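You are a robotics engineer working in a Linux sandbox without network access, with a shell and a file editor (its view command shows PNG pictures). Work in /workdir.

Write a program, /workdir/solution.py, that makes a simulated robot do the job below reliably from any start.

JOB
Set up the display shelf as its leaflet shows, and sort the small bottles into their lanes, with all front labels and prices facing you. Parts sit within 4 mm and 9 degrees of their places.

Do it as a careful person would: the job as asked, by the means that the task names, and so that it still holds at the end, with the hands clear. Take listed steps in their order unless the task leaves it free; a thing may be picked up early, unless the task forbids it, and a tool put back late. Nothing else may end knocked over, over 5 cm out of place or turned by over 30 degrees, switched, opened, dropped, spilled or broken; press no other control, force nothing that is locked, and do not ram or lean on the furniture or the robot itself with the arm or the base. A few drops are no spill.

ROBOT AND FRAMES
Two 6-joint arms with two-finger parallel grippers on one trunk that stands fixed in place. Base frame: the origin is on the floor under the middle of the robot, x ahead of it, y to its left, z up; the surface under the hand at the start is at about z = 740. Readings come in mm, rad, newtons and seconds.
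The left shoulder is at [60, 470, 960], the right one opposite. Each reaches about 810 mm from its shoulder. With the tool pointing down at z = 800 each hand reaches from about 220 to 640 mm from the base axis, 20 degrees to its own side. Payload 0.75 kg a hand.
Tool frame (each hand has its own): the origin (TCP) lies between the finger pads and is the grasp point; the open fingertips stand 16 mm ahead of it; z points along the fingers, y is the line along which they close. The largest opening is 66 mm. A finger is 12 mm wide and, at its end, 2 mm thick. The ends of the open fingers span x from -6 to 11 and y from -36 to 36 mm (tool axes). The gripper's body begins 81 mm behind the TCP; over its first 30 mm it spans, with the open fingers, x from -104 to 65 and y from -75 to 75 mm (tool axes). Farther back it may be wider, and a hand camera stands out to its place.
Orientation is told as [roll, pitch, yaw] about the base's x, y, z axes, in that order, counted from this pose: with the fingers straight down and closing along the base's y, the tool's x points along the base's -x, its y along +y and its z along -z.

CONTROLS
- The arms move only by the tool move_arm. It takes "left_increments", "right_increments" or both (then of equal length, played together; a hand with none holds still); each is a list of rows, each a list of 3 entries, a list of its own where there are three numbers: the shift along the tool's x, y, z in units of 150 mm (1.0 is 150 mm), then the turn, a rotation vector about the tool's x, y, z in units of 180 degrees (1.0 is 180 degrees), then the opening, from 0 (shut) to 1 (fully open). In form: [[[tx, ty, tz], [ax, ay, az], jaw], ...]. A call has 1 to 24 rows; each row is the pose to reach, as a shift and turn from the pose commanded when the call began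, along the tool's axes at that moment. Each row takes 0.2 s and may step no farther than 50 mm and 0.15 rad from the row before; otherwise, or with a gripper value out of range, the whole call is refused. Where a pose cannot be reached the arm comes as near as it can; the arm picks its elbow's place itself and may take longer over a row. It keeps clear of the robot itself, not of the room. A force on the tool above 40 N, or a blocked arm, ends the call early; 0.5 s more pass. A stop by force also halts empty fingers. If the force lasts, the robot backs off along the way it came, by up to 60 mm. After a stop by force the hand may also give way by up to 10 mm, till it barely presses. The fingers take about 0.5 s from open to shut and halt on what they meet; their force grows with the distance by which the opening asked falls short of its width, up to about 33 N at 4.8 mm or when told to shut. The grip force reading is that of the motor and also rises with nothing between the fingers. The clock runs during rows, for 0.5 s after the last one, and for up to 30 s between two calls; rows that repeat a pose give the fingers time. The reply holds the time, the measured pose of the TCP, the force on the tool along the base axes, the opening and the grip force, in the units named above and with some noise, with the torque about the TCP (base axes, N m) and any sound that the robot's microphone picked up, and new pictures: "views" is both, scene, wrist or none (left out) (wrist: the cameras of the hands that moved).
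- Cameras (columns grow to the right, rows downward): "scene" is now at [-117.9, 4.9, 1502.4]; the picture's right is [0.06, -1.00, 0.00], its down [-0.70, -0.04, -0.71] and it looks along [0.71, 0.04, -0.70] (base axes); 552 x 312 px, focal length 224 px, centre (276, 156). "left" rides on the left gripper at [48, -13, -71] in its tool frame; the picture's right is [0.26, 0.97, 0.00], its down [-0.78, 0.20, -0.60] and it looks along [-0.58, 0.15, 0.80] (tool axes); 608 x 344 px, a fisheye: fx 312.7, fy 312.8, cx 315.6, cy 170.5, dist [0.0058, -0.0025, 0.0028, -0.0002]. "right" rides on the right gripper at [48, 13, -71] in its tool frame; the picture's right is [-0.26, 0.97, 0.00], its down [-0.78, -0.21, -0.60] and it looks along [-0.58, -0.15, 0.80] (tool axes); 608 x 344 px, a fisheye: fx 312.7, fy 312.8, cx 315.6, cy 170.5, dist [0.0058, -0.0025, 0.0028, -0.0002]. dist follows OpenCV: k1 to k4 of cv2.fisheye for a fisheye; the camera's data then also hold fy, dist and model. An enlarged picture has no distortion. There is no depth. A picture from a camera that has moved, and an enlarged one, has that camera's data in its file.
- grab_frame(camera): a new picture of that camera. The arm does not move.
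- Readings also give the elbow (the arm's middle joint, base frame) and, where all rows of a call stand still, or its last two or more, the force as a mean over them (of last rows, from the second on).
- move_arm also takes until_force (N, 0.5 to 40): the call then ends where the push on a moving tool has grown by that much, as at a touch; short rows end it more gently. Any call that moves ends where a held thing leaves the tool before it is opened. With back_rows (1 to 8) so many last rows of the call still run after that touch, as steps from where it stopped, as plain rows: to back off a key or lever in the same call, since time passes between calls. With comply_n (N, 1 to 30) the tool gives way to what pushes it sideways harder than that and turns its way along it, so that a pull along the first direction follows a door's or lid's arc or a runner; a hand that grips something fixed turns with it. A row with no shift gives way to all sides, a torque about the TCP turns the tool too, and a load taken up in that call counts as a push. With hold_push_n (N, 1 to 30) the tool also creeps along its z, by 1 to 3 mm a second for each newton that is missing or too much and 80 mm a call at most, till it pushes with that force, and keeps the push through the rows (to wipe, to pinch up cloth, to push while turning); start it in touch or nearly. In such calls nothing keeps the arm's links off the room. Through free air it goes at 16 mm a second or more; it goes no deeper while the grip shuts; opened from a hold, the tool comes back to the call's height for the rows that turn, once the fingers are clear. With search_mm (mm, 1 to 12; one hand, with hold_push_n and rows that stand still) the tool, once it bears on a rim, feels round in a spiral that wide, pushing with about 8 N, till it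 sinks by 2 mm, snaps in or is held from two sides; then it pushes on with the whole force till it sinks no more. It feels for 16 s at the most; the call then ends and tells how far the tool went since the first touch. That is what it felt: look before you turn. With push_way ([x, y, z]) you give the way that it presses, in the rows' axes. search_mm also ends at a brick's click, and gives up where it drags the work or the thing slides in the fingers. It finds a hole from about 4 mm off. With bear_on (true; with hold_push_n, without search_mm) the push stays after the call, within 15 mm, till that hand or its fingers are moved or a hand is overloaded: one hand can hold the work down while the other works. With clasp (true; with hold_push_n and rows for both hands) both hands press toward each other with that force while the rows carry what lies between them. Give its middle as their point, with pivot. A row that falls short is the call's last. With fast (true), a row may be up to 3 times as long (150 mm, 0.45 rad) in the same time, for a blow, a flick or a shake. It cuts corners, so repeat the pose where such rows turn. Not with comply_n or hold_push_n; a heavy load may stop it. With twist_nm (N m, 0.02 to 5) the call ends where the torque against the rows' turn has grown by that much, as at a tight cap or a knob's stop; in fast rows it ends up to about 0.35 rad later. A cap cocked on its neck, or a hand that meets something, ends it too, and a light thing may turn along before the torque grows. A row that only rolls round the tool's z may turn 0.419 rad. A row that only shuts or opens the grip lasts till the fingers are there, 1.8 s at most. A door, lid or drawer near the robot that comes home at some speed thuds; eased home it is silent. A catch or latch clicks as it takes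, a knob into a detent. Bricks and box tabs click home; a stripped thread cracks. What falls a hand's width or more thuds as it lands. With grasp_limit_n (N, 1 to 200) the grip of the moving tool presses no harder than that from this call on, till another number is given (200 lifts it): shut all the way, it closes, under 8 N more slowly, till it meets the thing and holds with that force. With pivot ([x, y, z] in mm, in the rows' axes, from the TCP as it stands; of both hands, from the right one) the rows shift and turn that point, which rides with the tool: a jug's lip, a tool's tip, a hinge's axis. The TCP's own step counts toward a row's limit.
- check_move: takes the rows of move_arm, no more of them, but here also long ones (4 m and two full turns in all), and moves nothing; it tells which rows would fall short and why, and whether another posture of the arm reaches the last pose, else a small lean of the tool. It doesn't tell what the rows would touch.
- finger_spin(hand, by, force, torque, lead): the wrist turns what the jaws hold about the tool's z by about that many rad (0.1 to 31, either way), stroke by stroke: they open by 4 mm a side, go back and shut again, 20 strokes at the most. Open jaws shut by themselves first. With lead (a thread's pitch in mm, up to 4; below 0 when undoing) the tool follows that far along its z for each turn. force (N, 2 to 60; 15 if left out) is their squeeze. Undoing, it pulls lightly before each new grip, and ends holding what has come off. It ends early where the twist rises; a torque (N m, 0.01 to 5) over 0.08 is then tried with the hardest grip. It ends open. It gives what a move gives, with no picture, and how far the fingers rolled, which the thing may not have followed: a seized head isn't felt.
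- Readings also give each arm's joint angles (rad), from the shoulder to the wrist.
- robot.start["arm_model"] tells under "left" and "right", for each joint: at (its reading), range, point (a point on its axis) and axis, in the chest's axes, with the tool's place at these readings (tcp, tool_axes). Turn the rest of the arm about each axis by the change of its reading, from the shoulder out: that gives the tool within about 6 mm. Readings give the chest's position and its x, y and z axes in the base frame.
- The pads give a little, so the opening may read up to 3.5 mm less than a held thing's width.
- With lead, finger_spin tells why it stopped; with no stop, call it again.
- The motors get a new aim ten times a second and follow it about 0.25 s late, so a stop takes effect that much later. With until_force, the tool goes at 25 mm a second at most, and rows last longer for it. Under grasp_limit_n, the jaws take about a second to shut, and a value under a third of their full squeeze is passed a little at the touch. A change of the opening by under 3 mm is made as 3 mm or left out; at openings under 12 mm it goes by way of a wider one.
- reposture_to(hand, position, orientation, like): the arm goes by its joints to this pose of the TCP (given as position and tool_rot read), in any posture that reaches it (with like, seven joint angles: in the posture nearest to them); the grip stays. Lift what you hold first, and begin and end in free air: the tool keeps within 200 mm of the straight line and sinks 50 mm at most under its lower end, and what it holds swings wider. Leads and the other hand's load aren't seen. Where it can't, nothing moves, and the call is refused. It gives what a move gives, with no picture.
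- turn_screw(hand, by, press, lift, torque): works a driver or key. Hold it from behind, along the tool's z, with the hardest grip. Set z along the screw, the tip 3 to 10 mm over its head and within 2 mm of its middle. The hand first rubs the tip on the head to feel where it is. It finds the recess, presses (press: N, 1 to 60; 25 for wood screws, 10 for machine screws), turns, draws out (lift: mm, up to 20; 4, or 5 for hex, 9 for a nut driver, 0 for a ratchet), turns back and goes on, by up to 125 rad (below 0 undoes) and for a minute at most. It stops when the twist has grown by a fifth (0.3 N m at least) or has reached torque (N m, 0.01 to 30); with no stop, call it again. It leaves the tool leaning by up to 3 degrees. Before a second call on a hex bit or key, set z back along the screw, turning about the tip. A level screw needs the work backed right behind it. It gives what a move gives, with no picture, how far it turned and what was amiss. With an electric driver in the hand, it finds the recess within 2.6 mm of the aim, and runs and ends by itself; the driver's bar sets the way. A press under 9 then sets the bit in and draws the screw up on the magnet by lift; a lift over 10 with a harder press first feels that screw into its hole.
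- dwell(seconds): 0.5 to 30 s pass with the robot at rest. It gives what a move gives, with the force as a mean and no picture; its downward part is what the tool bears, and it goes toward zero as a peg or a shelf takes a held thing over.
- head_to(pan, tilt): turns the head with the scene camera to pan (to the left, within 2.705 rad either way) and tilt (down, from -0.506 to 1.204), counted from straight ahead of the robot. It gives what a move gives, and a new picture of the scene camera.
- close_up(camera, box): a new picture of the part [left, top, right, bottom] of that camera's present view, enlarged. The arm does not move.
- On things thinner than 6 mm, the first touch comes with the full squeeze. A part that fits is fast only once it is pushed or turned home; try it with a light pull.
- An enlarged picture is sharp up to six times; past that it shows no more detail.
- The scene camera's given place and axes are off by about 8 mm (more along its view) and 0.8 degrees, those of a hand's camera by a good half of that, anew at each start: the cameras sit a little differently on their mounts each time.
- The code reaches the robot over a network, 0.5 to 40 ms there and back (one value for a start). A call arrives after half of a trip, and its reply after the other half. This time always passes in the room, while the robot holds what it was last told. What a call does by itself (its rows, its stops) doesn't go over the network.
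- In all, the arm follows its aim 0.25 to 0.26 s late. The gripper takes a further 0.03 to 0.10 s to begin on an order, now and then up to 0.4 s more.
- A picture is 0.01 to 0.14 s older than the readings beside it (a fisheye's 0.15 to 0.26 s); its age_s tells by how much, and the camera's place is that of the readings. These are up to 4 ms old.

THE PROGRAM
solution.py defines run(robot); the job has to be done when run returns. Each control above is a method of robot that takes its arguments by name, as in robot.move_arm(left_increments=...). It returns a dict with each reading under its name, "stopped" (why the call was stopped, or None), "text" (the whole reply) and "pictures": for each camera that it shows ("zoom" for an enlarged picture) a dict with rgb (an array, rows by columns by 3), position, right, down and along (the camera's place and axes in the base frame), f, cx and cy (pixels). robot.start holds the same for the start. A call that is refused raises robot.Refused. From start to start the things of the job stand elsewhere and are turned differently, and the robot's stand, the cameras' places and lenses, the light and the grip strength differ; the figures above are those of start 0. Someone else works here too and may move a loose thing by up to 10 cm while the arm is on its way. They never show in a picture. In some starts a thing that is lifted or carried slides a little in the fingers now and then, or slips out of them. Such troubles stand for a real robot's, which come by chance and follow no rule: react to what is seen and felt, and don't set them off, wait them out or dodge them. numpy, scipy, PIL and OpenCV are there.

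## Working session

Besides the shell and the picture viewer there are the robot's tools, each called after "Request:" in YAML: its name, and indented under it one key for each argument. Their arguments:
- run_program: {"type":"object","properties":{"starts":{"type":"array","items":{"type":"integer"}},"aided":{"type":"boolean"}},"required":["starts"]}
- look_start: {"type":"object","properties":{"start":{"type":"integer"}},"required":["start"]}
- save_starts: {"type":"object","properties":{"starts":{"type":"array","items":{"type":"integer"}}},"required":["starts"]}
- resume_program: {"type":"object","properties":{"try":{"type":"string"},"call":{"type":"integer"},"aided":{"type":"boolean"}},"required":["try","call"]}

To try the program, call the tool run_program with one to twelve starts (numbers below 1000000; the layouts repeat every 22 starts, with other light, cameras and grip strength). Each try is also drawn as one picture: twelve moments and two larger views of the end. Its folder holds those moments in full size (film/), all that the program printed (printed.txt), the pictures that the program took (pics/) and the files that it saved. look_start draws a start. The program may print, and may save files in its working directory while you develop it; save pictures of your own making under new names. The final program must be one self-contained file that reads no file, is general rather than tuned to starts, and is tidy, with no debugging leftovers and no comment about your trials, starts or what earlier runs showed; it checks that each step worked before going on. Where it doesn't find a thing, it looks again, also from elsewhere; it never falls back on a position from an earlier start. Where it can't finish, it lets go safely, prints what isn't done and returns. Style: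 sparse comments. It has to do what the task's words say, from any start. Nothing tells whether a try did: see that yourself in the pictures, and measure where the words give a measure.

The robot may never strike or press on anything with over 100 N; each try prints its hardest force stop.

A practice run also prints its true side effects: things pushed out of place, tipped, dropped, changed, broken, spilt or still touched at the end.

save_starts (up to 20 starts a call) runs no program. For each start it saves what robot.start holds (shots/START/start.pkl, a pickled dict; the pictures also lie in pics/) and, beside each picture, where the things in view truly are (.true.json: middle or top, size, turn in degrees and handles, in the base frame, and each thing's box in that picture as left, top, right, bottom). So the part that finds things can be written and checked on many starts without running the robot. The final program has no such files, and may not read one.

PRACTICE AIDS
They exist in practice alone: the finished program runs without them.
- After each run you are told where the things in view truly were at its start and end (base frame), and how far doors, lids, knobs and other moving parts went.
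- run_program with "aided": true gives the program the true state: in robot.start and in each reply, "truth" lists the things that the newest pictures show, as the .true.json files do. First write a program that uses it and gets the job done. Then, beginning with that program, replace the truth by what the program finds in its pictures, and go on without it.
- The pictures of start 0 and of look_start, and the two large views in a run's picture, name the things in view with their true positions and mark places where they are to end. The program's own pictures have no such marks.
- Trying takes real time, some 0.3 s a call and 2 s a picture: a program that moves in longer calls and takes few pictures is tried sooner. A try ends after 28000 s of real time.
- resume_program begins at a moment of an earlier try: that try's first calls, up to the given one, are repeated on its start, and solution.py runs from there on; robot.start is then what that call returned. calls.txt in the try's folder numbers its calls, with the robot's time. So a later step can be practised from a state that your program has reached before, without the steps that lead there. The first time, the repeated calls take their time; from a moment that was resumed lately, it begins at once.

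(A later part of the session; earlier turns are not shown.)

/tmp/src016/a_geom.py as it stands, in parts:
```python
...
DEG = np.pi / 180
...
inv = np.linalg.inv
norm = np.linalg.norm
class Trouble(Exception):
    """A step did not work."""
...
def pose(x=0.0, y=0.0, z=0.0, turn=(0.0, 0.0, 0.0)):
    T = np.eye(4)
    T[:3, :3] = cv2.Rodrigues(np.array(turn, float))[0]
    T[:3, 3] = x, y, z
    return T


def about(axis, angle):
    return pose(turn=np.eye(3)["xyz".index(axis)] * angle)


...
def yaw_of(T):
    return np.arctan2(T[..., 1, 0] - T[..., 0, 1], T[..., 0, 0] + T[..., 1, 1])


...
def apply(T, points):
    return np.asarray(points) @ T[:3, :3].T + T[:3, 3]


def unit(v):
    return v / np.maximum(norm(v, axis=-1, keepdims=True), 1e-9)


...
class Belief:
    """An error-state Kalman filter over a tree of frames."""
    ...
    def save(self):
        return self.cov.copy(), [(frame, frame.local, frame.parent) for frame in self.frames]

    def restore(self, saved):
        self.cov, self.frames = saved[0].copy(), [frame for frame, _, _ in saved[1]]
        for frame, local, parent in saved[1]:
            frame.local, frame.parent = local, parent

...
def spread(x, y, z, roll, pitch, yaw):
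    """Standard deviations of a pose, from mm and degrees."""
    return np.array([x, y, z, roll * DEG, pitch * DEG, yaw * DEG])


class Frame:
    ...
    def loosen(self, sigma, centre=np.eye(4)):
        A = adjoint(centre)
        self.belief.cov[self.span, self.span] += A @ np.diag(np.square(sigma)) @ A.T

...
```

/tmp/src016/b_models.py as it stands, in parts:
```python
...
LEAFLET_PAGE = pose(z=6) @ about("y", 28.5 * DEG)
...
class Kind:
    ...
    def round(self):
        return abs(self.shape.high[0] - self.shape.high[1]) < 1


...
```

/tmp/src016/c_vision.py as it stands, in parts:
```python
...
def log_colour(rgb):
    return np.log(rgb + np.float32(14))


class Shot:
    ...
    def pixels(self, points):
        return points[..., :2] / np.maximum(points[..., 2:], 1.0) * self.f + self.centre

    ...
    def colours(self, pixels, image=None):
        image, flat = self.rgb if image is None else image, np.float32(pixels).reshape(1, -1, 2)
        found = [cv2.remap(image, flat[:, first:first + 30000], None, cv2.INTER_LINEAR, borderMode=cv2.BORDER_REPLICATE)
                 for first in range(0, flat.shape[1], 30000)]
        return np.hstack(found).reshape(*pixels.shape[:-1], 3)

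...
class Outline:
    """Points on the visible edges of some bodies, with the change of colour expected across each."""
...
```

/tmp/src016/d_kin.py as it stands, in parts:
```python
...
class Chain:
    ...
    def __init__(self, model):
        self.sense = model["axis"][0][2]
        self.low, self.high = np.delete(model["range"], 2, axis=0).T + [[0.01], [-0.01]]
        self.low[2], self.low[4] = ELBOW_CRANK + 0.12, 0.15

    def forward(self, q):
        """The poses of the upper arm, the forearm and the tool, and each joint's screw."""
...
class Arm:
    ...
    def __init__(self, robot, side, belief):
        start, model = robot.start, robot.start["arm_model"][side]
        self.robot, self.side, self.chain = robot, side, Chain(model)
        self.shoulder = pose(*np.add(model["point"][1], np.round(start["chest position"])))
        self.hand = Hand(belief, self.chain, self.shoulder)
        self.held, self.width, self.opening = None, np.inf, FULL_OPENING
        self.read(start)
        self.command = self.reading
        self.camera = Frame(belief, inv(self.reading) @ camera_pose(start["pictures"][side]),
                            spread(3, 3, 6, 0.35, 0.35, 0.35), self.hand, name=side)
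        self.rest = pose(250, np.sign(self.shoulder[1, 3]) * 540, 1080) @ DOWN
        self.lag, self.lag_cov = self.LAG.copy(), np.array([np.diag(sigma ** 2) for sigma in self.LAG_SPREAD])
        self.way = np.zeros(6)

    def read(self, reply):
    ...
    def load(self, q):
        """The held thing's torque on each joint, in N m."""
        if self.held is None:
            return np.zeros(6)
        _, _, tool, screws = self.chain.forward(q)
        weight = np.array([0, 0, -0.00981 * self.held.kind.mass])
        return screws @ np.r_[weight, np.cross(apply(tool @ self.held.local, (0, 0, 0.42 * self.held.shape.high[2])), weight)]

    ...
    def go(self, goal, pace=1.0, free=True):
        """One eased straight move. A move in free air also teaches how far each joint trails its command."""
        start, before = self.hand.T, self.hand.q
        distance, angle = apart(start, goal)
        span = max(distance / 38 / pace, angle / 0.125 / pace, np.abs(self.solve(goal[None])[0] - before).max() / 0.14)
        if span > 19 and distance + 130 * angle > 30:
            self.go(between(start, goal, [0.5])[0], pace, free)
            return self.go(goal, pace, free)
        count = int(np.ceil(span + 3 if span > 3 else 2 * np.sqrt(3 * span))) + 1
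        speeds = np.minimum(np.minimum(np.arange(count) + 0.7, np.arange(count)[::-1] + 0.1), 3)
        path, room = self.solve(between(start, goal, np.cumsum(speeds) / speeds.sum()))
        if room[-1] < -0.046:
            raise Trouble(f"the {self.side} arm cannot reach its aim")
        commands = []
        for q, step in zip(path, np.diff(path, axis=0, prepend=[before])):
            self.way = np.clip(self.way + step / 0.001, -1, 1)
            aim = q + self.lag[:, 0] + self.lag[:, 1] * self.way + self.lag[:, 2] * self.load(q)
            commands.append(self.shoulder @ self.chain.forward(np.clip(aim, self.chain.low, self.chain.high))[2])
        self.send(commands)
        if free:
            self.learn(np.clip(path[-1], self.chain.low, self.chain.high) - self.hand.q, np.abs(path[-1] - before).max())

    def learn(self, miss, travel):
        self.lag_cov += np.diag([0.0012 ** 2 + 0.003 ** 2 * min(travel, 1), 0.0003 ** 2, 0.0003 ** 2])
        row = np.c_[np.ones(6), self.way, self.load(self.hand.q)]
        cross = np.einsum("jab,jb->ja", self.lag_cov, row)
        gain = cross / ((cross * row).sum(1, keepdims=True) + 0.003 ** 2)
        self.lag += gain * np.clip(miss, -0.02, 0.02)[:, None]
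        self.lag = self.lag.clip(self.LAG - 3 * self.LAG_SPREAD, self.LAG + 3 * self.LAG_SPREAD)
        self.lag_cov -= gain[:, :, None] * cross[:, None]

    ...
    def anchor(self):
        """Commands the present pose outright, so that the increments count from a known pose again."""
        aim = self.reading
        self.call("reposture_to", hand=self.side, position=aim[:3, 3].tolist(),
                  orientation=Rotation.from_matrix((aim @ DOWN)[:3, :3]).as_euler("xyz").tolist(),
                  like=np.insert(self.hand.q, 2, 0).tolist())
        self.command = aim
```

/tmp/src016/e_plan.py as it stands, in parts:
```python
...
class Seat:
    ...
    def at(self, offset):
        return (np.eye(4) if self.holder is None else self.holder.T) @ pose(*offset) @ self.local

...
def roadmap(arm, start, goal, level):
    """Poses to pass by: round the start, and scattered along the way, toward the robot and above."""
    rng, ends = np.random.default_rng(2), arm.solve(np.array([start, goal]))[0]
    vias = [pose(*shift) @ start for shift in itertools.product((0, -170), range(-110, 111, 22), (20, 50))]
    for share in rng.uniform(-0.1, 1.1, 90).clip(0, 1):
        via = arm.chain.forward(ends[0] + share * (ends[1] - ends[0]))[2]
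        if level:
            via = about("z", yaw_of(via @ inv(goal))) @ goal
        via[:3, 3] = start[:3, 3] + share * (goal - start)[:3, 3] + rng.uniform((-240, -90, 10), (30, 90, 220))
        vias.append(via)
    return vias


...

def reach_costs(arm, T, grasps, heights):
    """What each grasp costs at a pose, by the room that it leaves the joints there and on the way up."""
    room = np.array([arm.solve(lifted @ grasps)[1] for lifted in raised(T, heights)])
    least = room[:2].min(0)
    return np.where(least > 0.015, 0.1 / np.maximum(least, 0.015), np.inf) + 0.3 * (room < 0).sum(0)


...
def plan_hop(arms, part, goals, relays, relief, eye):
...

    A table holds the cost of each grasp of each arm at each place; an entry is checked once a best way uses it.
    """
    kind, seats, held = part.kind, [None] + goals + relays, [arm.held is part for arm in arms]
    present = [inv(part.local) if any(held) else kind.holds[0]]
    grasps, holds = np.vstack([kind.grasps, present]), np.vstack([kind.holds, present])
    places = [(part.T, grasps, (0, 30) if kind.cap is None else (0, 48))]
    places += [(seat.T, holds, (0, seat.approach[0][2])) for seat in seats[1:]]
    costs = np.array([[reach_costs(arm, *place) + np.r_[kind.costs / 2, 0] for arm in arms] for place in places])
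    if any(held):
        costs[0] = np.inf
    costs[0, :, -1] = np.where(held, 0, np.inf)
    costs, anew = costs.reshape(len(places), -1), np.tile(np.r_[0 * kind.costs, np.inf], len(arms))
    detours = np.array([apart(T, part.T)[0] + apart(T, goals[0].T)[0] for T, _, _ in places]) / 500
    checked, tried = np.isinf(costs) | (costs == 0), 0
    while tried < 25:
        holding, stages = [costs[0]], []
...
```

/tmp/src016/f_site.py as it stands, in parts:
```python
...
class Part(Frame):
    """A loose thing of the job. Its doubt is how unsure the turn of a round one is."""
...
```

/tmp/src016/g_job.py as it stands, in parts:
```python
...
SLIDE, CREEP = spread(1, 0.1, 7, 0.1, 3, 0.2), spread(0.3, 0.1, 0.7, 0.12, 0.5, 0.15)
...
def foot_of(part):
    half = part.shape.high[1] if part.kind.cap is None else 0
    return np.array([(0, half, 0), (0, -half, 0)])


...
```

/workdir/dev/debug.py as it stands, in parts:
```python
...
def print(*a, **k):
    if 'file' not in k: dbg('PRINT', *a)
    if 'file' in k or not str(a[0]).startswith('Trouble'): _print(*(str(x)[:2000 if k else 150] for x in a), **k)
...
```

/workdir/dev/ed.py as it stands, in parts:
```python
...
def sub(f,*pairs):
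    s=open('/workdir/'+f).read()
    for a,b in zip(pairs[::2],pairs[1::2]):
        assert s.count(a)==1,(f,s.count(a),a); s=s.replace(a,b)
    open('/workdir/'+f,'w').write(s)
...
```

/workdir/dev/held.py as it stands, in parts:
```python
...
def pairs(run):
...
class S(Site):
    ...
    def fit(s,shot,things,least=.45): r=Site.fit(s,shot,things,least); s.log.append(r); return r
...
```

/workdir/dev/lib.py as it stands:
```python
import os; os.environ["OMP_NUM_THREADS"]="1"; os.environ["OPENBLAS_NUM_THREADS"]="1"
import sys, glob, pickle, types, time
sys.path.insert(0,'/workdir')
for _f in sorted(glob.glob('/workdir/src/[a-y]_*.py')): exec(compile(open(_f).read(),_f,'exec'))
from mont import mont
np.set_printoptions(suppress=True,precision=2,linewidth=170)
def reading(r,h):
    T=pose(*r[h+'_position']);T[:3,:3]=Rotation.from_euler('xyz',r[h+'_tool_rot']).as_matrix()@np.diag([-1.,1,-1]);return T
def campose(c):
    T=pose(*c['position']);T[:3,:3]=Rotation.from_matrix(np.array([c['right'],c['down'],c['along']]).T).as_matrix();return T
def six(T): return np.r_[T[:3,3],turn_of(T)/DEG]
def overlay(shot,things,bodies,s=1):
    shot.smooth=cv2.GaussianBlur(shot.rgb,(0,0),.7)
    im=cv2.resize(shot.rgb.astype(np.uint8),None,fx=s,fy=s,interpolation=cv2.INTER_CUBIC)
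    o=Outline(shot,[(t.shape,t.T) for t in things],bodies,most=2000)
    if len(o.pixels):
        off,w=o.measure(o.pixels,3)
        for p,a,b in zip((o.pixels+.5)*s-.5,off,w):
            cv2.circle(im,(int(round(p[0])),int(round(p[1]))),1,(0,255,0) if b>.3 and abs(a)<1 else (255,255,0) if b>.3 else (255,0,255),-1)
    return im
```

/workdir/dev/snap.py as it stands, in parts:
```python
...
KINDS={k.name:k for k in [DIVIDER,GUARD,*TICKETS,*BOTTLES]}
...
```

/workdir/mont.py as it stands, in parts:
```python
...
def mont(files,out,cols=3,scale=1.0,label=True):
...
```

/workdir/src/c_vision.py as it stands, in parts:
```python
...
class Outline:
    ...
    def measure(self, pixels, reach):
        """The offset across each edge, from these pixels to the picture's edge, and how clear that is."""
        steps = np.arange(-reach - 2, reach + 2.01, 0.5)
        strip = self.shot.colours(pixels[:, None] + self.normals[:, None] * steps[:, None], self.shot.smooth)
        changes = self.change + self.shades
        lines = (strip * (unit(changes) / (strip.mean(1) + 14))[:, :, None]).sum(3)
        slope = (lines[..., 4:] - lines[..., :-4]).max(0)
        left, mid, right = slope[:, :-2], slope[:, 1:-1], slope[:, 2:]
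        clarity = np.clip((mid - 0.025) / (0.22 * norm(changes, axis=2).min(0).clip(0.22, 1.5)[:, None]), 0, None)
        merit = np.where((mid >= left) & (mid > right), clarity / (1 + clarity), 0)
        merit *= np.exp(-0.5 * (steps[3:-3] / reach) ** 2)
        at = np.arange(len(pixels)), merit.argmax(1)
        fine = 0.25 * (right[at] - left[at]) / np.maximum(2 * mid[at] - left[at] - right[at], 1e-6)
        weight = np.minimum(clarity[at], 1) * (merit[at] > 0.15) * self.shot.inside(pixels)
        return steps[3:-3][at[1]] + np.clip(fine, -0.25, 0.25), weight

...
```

View /workdir/m.png

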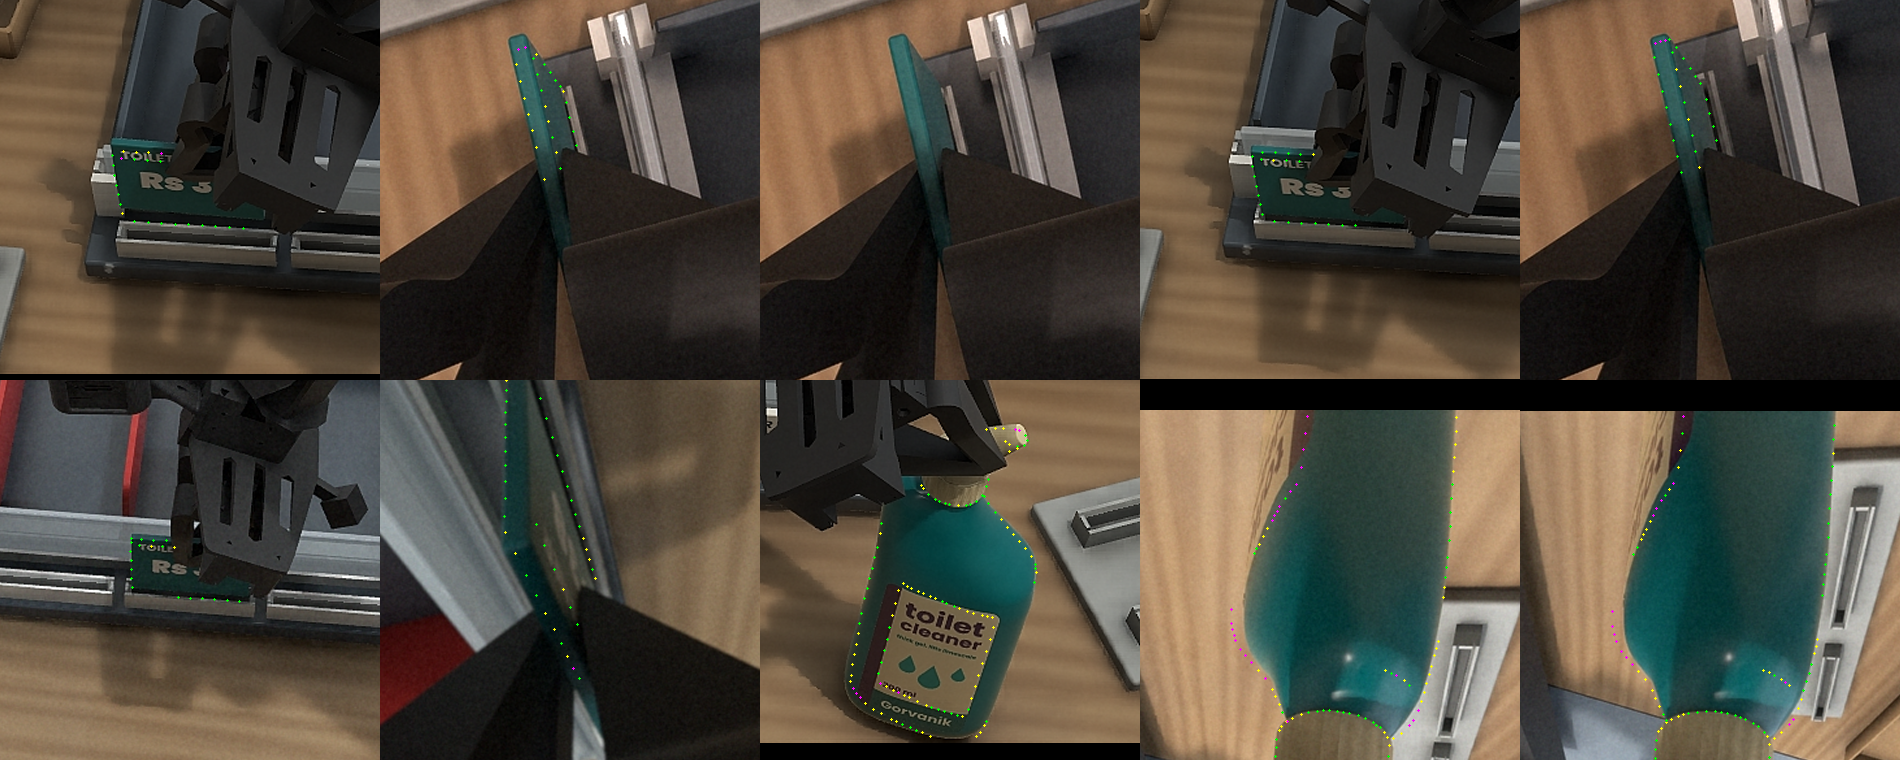

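```bash
cd /workdir/dev && python3 - <<'E'
from ed import *
sub('src/d_kin.py','ELBOW_CRANK + 0.12, 0.15','ELBOW_CRANK + 0.28, 0.15',
'''            self.command = self.reading
            raise Trouble(f"the {self.side} arm stopped''','''            self.command = self.holding(self.hand.q)
            if name == "move_arm":
                self.anchor()
            raise Trouble(f"the {self.side} arm stopped''',
'''            aim = q + self.lag[:, 0] + self.lag[:, 1] * self.way + self.lag[:, 2] * self.load(q)
            commands.append(self.shoulder @ self.chain.forward(np.clip(aim, self.chain.low, self.chain.high))[2])
''','''            commands.append(self.holding(q))
''','''    def learn(self''','''    def holding(self, q):
        """The command under which the joints come to rest at these readings."""
        aim = q + self.lag[:, 0] + self.lag[:, 1] * self.way + self.lag[:, 2] * self.load(q)
        return self.shoulder @ self.chain.forward(np.clip(aim, self.chain.low, self.chain.high))[2]

    def learn(self''','        aim = self.reading\n','        aim = self.holding(self.hand.q)\n')
sub('src/e_plan.py','''    least = room[:2].min(0)
    return np.where(least > 0.015, 0.1 / np.maximum(least, 0.015), np.inf)''','''    least = room[:2].min(0) + leeway
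    return np.where(least > 0.02, 0.1 / np.maximum(least, 0.02), np.inf)''','def reach_costs(arm, T, grasps, heights):','def reach_costs(arm, leeway, T, grasps, heights):',
'''    costs = np.array([[reach_costs(arm, *place) + np.r_[kind.costs / 2, 0] for arm in arms] for place in places])''',
'''    leeway = np.r_[0 * kind.costs, 0.02]
    costs = np.array([[reach_costs(arm, leeway, *place) for arm in arms] for place in places]) + np.r_[kind.costs / 2, 0]''',
'itertools.product((0, -170), range(-110, 111, 22), (20, 50))]','itertools.product((0, -30, -170), range(-110, 111, 22), (20, 50))]')
E
cat plansim.py ps.sh; time bash ps.sh "4"
```

```text
from snap import *
import lib
class Fake:
    def __init__(s,start): s.start=start
    def head_to(s,**k): return dict(pictures={})
def frame2(a,b):
    d=unit((a-b)[:2]); return pose(*b[:2],0)@about('z',np.arctan2(-d[0],d[1]))
_d=pickle.load(open('/workdir/runs/014_start5/snap/581.pkl','rb'))
_R=[(n,T) for n,T in _d['things'] if n in [b.name for b in BOTTLES] and T[1,3]<0]
_a=min(_R,key=lambda e:norm(e[1][:2,3]-(527,-119)))[1];_b=min(_R,key=lambda e:norm(e[1][:2,3]-(530,-207)))[1]
_R=[(n,inv(frame2(_a[:3,3],_b[:3,3]))@T) for n,T in _R]
import json
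def build(n,off=(0,0)):
    st=pickle.load(open(f'/workdir/shots/{n}/start.pkl','rb')); job=Job(Fake(st)); s=job.site; B=s.belief
    tr=json.load(open(glob.glob(f'/workdir/shots/{n}/pics/*scene*.true.json')[0])); tr=tr if isinstance(tr,list) else tr['things']
    P=[pose(*np.add(t['centre'][:2],off),TABLE_Z)@about('z',(t['yaw']+90)*DEG) for t in tr]; c=np.array([T[:3,3] for T in P]); Z=np.zeros(6)
    def fix(name,T,shape): s.fixtures[name]=Frame(B,T,Z,None,shape,name)
    def part(k,T): s.parts.append(Part(B,k,T,Z)); s.parts[-1].doubt=.05
    def at(p,T): T=T.copy();T[:3,3]=p;return T
    for name,T in (('divider stand',P[1]),('guard stand',P[3]),('ticket stand',at(c[4:8].mean(0),P[4]))): fix(name,T,stand_shape(*STANDS[name]))
    for k,T in zip(STOCK[:8],P): part(k,pose(z=STAND_FLOOR)@T)
    for t,T in zip(tr[8:14],P[8:14]): part([b for b in BOTTLES if b.name in t['name']][0],pose(z=4)@T)
    F=frame2(c[14],c[15])
    for nm,T in _R: part(KINDS[nm],F@T)
    L=at(c[8:14].mean(0),frame2(c[8],c[10])); R=at(np.r_[np.mean([p.T[:2,3] for p in s.parts[-6:]],0),TABLE_Z],F)
    fix('tray 1',L,TRAY);fix('tray 2',R,TRAY)
    x=408+45*(n in (0,12,15,18))+off[0]; y=(L[1,3]+R[1,3])/2-15
    fix('shelf',pose(x,y,TABLE_Z),SHELF); fix('leaflet',pose(x+290,c[3,1],TABLE_Z),LEAFLET)
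    s.order=[0,1,2,3]; s.bare=np.array(list(itertools.product(range(230,351,20),range(-300,301,20),[TABLE_Z])))
    job.steps=job.leaflet_steps(); return job
def length(path): return sum(apart(a,b)[0]+130*apart(a,b)[1] for a,b in zip(path,path[1:]))
def sim(n,upto=20,first=0,off=(0,0)):
    job=build(n,off); s=job.site; out=[]; t=time.process_time(); here={a:a.rest for a in s.arms}; tot=0
    for i,step in enumerate(job.steps[:upto]):
        w=''
        for k in range(4*(i>=first)):
            parts=[p for p in job.loose() if p.kind is step.kind]
            hop=min(filter(None,(job.plan(step,p) for p in parts)),key=lambda h:h.cost,default=None)
            if not hop: w+='!!'; break
            a,p=hop.arm,hop.part
            for o in s.arms:
                if o is not a: here[o]=o.rest
            fs=finger_shape(approach_opening(p.kind,hop.grasp)).skin
            for m in (18,10,5,0):
                path=m and find_path(a,here[a],hover(p,p.T@hop.grasp),fs,Relief(s.things()),m)
                if path: break
            w+=a.side[0]+{18:'',10:"'",5:'"',0:'?'}[m]+'%d'%round(np.degrees(np.arccos(-hop.grasp[2,2]))/10)
            if p.kind is GUARD or p.kind.cap is None and abs(hop.grasp[2,1])>.01: w+='(%d,%d)'%(hop.grasp[1,3],np.degrees(np.arcsin(abs(hop.grasp[2,1]))))
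            p.local=hop.seat.T; here[a]=hover(p,p.T@inv(pinched(p.kind,inv(hop.grasp)))); tot+=1
            if step.met_by(p): step.part=p; break
        if not step.part: step.part=[p for p in job.loose() if p.kind is step.kind][0]; step.part.local=step.seat.T
        out.append(w)
    print(n,'y%d'%s.fixtures['shelf'].T[1,3],' '.join(out),'| %d %.0fs'%(tot,time.process_time()-t),flush=True)
if __name__=='__main__':
    for n in sys.argv[1:]: sim(int(n))
cd /workdir/dev; for k in 0 1; do python3 -c "
from plansim import *
for n in range($k,22,2): sim(n,$1)" > o$k.txt 2>&1 & done; wait; sort -n o0.txt o1.txt
0 y64 l5(57,2) l2 l2 l2(139,14) | 4 6s
1 y61 l4(57,2) l1 l1 l3(112,12) | 4 7s
2 y156 l1 l1 l0 l2(33,6) | 4 5s
3 y-32 r6(-54,5) l4(57,3) l2 r3(-112,8) | 4 13s
4 y62 l3 l2 l0 l2(111,2) | 4 11s
5 y117 l1 l1 l0 l2(33,12) | 4 5s
6 y96 l2 l2 l2 l3(28,12) | 4 5s
7 y66 l2 l2 l0 l3(112,5) | 4 4s
8 y0 l2r5 l3 l1(2,9) l2(111,14) | 5 9s
9 y63 l4(57,2) l2 l0 l2(111,12) | 4 7s
10 y39 l4(57,2) l1 l1 l2(111,8) | 4 9s
11 y98 l2 l1 l1 l2(111,8) | 4 5s
12 y64 l3 l2 l2 l3(111,18) | 4 6s
13 y44 l3 l2 l1 l2(111,8) | 4 7s
14 y55 l3 l2 l1 l3(112,2) | 4 7s
15 y115 l2 l2 l1 l2(111,12) | 4 4s
16 y53 l4(57,3) l1 l1 l2(111,14) | 4 7s
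17 y12 l5(57,2) l2 l2 l2(111,14) | 4 7s
18 y113 l2 l2 l1 l2(111,14) | 4 4s
19 y55 l4(57,3) l2 l1 l2(111,12) | 4 7s
20 y59 l4(57,3) l2 l1 l2(111,5) | 4 13s
21 y3 l2r5 l2 l2 l2(111,12) | 5 5s
real	1m26.389s
user	2m36.560s
sys	0m1.307s
```

```bash
cd /workdir/dev && cat > bench.py <<'E'
from held import *
def trials(run,i,k,T,slide):
    s=S(); s.belief=B=Belief(); a,da=load(run,i,B); b,d=load(run,i+1,B); s.rob={a.camera:da['rob'],b.camera:d['rob']}; s.log=[]
    H=[x[1] for x in d['arms'] if x[0]==d['name']][0]
    p=Part(B,KINDS[d['things'][k][0]],pose(z=slide)@T,np.zeros(6)); s.th=d['th']; s.th[k]=p; C=inv(p.T)@H@about("y",np.arctan2(-H[2,0],-H[2,2]))
    p.loosen(spread(.6,.4,1,.4,.8,.3),C); sv=B.save(); out=[]
    for order in (1,-1):
        for reach in (0,1,3):
            p.loosen(SLIDE*reach,C); sh=[s.fit(x,[p],.52) for x in [a,b][::order]][::order]
            out.append([np.nan if v is None else v for v in sh]+[norm(apply(p.T,foot_of(p))-apply(T,foot_of(p)),axis=1).max()]); B.restore(sv)
    return np.reshape(out,(2,3,3))
if __name__=='__main__':
    if not os.path.exists('held2.pkl'):
        P=[x for r in (88,105,107,90) for x in pairs('016_start%d'%r)]
        nm=[pickle.load(open(f'/workdir/runs/{x[0]}/snap/{x[1]+1}.pkl','rb'))['things'][x[2]][0] for x in P]
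        P=[(n,x) for j,(n,x) in enumerate(zip(nm,P)) if j%(1 if 'toilet cleaner t' in n else 3)==0 and KINDS[n].cap is None]; pickle.dump(P,open('held2.pkl','wb'))
    P=pickle.load(open('held2.pkl','rb'))
    if len(sys.argv)>2: exec(open(sys.argv[2]).read())
    pickle.dump(([n for n,_ in P],np.array([[trials(*x,sl) for sl in (0,7,16)] for _,x in P])),open(sys.argv[1],'wb')); print(len(P))
E
cat > v1.py <<'E'
import inspect,textwrap
src=textwrap.dedent(inspect.getsource(Outline.measure)).replace("    return steps[3:-3]","""    tint = self.change - self.change.mean(1, keepdims=True)
    seen = log_colour(strip[at[0], at[1] + 6]) - log_colour(strip[at])
    weight = weight * np.clip(1.3 - np.maximum(0.25 * norm(tint, axis=1) - (seen * unit(tint)).sum(1), 0) / 0.15, 0, 1)
    return steps[3:-3]""")
exec(src); Outline.measure=measure
E
cat > rule.py <<'E'
import pickle,sys,numpy as np,warnings; warnings.simplefilter('ignore')
def pick(r,margin,hand):
    best,e,h0=0,99,r[0,1]; views=np.isfinite(r[0,:2]).sum()
    if not views: return r[0,2]
    for j,(reach,need) in enumerate(((0,.3),(1,.55),(3,.6))):
        sh=np.nansum(r[j,:2])/max(views,np.isfinite(r[j,:2]).sum())
        if sh>max(need,best+margin[j]) and not (j and r[j,1]<h0+hand): best,e=sh,r[j,2]
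        if best>.92-.2*reach: break
    return e
for f in sys.argv[1:]:
    N,R=pickle.load(open(f,'rb')); print(f,len(N),'median shares',np.nanmedian(R[:,0,0,0,:2],0).round(2),np.nanpercentile(R[:,0,0,0,:2],5,0).round(2))
    for o0,o1 in ((0,0),(1,0),(1,1)):
      for margin,hand in (((0,.03,.09),-1),((0,.07,.12),-1),((0,.03,.09),.04)):
        E=np.array([[pick(np.vstack([r[o0,:1],r[o1,1:]]),margin,hand) for r in x] for x in R]); print('  ',o0,o1,margin,hand,'>2.5:',(E>2.5).sum(0),'>5:',(E>5).sum(0))
E
python3 -c "
import sys; sys.argv=['x']
from bench import *
P=[x for r in (88,105,107,90) for x in pairs('016_start%d'%r)]
nm=[pickle.load(open(f'/workdir/runs/{x[0]}/snap/{x[1]+1}.pkl','rb'))['things'][x[2]][0] for x in P]
P=[(n,x) for j,(n,x) in enumerate(zip(nm,P)) if j%(1 if 'toilet cleaner t' in n else 3)==0 and KINDS[n].cap is None]; pickle.dump(P,open('held2.pkl','wb')); print(len(P))"
python3 bench.py b0.pkl & python3 bench.py b1.pkl v1.py; wait; python3 rule.py b0.pkl b1.pkl
```

```text
92
92
92
b0.pkl 92 median shares [0.93 0.89] [0.83 0.49]
   0 0 (0, 0.03, 0.09) -1 >2.5: [ 8 38 33] >5: [ 3 12 15]
   0 0 (0, 0.07, 0.12) -1 >2.5: [ 7 52 32] >5: [ 3 21 15]
   0 0 (0, 0.03, 0.09) 0.04 >2.5: [ 8 48 33] >5: [ 3 14 17]
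   1 0 (0, 0.03, 0.09) -1 >2.5: [ 9 39 33] >5: [ 2 13 14]
   1 0 (0, 0.07, 0.12) -1 >2.5: [ 7 48 32] >5: [ 2 21 15]
   1 0 (0, 0.03, 0.09) 0.04 >2.5: [ 8 42 33] >5: [ 2 16 16]
   1 1 (0, 0.03, 0.09) -1 >2.5: [ 9 32 26] >5: [ 4 19 13]
   1 1 (0, 0.07, 0.12) -1 >2.5: [ 7 45 26] >5: [ 4 24 13]
   1 1 (0, 0.03, 0.09) 0.04 >2.5: [ 8 35 27] >5: [ 3 21 15]
b1.pkl 92 median shares [0.88 0.79] [0.65 0.29]
   0 0 (0, 0.03, 0.09) -1 >2.5: [ 5 35 32] >5: [ 2 13 16]
   0 0 (0, 0.07, 0.12) -1 >2.5: [ 3 52 32] >5: [ 2 20 16]
   0 0 (0, 0.03, 0.09) 0.04 >2.5: [ 5 46 32] >5: [ 2 14 17]
   1 0 (0, 0.03, 0.09) -1 >2.5: [ 6 35 32] >5: [ 2 14 16]
   1 0 (0, 0.07, 0.12) -1 >2.5: [ 4 45 32] >5: [ 2 20 16]
   1 0 (0, 0.03, 0.09) 0.04 >2.5: [ 6 38 32] >5: [ 2 15 17]
   1 1 (0, 0.03, 0.09) -1 >2.5: [ 7 32 36] >5: [ 3 17 17]
   1 1 (0, 0.07, 0.12) -1 >2.5: [ 5 45 36] >5: [ 3 23 17]
   1 1 (0, 0.03, 0.09) 0.04 >2.5: [ 5 35 38] >5: [ 2 18 18]
```

```bash
cd /workdir/dev && python3 - <<'E'
import pickle,numpy as np,warnings; warnings.simplefilter('ignore')
P=pickle.load(open('held2.pkl','rb'))
for f in ('b0.pkl','b1.pkl'):
    N,R=pickle.load(open(f,'rb')); A=R.reshape(len(N),-1,3); v=np.isfinite(R[:,0,0,0,:2]).sum(1)[:,None]
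    sh=np.nansum(A[...,:2],2)/np.maximum(v,np.isfinite(A[...,:2]).sum(2))
    good=np.where(A[...,2]<2.5,sh,0).max(1); bad=np.where(A[...,2]>3.5,sh,0); b=bad.max(1)
    print(f,(b>good).sum(),(b>good+.03).sum(),(b>good-.05).sum())
    if f=='b0.pkl':
      for i in np.flatnonzero(b>good+.01): j=bad[i].argmax(); print(N[i][:8],P[i][1][0][9:],P[i][1][1],R[i,0,0,0].round(2),A[i,j].round(2))
E
```

```text
b0.pkl 18 10 33
divider 88 77 [ nan 0.35 0.  ] [  nan  0.73 15.21]
front gu 88 177 [0.98 0.48 1.63] [0.96 0.91 5.34]
front gu 88 189 [0.97 0.54 1.33] [0.97 0.93 5.82]
toilet c 88 221 [0.86 0.89 1.89] [0.89 0.9  3.85]
toilet c 88 253 [0.86 0.79 2.86] [0.89 0.79 4.73]
toilet c 105 279 [0.91 0.89 1.87] [0.95 0.89 3.52]
divider 90 149 [0.9  0.3  1.98] [0.92 0.51 6.7 ]
divider 90 160 [0.93 0.51 2.03] [0.96 0.88 4.14]
front gu 90 193 [0.94 0.95 2.29] [0.95 0.95 4.14]
front gu 90 206 [0.91 0.89 2.08] [0.91 0.95 3.97]
toilet c 90 227 [0.97 0.69 2.18] [0.95 0.74 3.79]
toilet c 90 236 [0.65 0.25 0.58] [ 0.7   0.92 11.91]
toilet c 90 241 [0.83 0.22 0.89] [0.76 0.36 4.25]
bathroom 90 260 [ nan 0.66 0.54] [ nan 0.9  5.94]
floor cl 90 362 [ nan 0.91 2.12] [ nan 0.96 5.25]
b1.pkl 20 12 34
```

```bash
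cd /workdir/dev && cat > bias.py <<'E'
from snap import *
from collections import defaultdict
B=defaultdict(list)
for run in sys.argv[1:]:
    ids=sorted(int(os.path.basename(f)[:-4]) for f in glob.glob(f'/workdir/runs/{run}/snap/*.pkl')); ids=[i for i in ids if i<9000]
    d=pickle.load(open(f'/workdir/runs/{run}/snap/{ids[-1]}.pkl','rb')); S=dict(d['things'])['shelf']
    tr={}
    for i in ids[-3:]:
        for t in pickle.load(open(f'/workdir/runs/{run}/snap/{i}.pkl','rb'))['truth']: tr[tuple(t['centre'])]=t
    tr=list(tr.values()); tk=[t['centre'][:2] for t in tr if 'ticket' in t['name']]
    g=np.array([t['centre'][:2] for t in tr if 'guard' in t['name']][0]); O=np.array([np.round((g[0]-8)/50)*50+8,np.round((g[1]-15)/50)*50+15])
    for n,T in d['things']:
        if n not in KINDS: continue
        L=inv(S)@T; c=apply(L,(0,0,KINDS[n].shape.high[2]/2))[:2]
        t=min(tr,key=lambda t:norm(t['centre'][:2]-O-c))
        if norm(t['centre'][:2]-O-c)<8: B[n if 'ticket' not in n else 'ticket'].append(np.r_[c+O-t['centre'][:2],(yaw_of(L)/DEG-t['yaw'])%180-90])
for n,v in B.items(): print(n,len(v),'est-true mean',np.mean(v,0),'sd',np.std(v,0))
print(tr[0])
E
python3 bias.py 016_start{88,105,107,90}; python3 - <<'E'
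from PIL import Image
im=Image.open('/workdir/runs/016_start107/film.png'); print(im.size)
E
ls /workdir/runs/016_start107/film
```

```text
bathroom cleaner 8 est-true mean [-1.19 -0.27  0.04] sd [0.69 0.34 0.54]
toilet cleaner 8 est-true mean [-1.05 -0.48 -1.99] sd [0.34 0.5  0.57]
bleach 8 est-true mean [-0.23 -0.05 -0.68] sd [0.26 0.29 0.63]
floor cleaner 8 est-true mean [-0.46  0.28 -0.74] sd [0.25 0.54 0.65]
divider 12 est-true mean [ 0.06 -0.17 -0.01] sd [1.02 0.29 0.12]
ticket 16 est-true mean [-0.01 -0.09  0.08] sd [0.21 0.4  0.34]
front guard 4 est-true mean [-0.16  0.17 -0.03] sd [0.29 0.3  0.08]
{'name': 'lane divider', 'centre': [496.0, 243.0, 783.0], 'size': [160.0, 4.0, 55.0], 'yaw': 0.0, 'tilt': 0, 'foot_top_z': [756.0, 811.0]}
(1280, 1000)
00_0s.png
01_41s.png
02_86s.png
03_140s.png
04_225s.png
05_348s.png
06_483s.png
07_665s.png
08_820s.png
09_1010s.png
10_1181s.png
11_1382s.png
```

View /workdir/runs/016_start107/film.png

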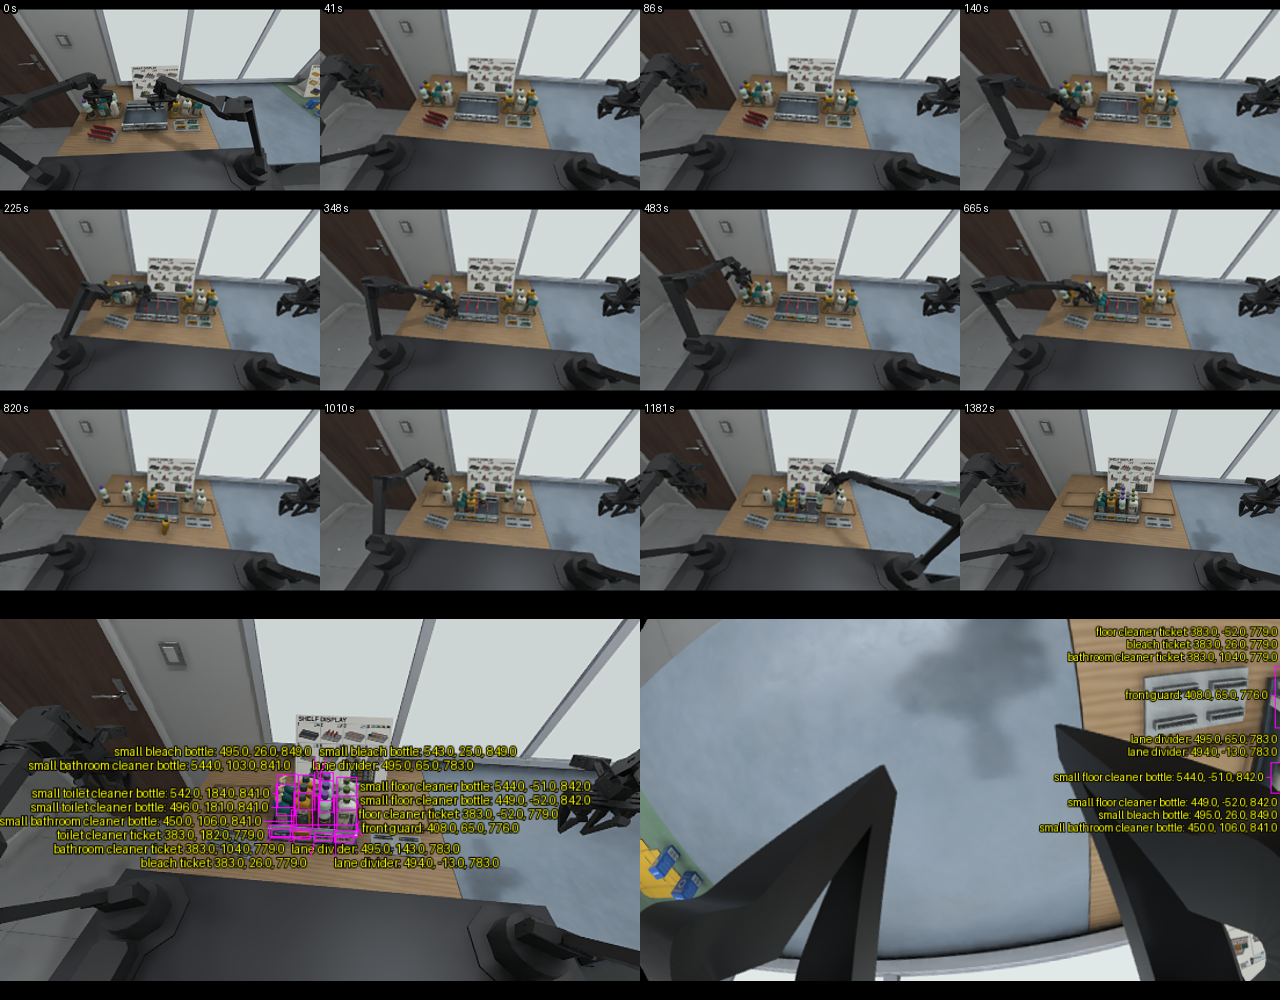

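```bash
cd /workdir/dev && cat > t17.py <<'E'
from snap import *
C=[]
for run in ('016_start88','016_start90','016_start105','016_start107'):
  for f in glob.glob(f'/workdir/runs/{run}/snap/*.pkl'):
    i=int(os.path.basename(f)[:-4])
    if i>9000 or i<50: continue
    d=pickle.load(open(f,'rb'))
    if d['name']=='scene': continue
    P=inv(d['cam'])@dict(d['things'])['leaflet']@LEAFLET_PAGE; c=apply(P,[(0,y,z) for y,z in ((-155,12),(-46,12),(-46,80),(-155,80))])
    px=c[:,:2]/c[:,2:]*d['f']+d['centre']
    if (c[:,2]>20).all() and (px>0).all() and (px<(608,300)).all(): C.append((cv2.contourArea(px.astype(np.float32)),run,i))
C.sort(reverse=True); print(C[:6]); ims=[]
for _,run,i in C[:12:3]:
    s,d=load(run,i); P=inv(d['cam'])@dict(d['things'])['leaflet']@LEAFLET_PAGE
    y,z=np.meshgrid(np.arange(-38,-163,-1/7),np.arange(88,4,-1/7)); ims.append(s.colours(s.pixels(apply(P,np.dstack([0*y,y,z])))).astype(np.uint8))
mont(ims,'/workdir/m.png',2)
E
rm -f ../m*.png; python3 t17.py; ls /workdir/runs | head -12; ls /workdir/pics | head
```

```text
[(22544.27101444111, '016_start88', 565), (22091.624880526862, '016_start88', 561), (18796.814674246685, '016_start107', 992), (16820.425722400483, '016_start88', 577), (14805.218126353051, '016_start105', 830), (14792.863254718517, '016_start88', 860)]
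003_start3
004_start3
005_start3
006_start1
006_start3
006_start8
007_start3
008_start3
009_start3
010_start25
010_start3
011_start12
```

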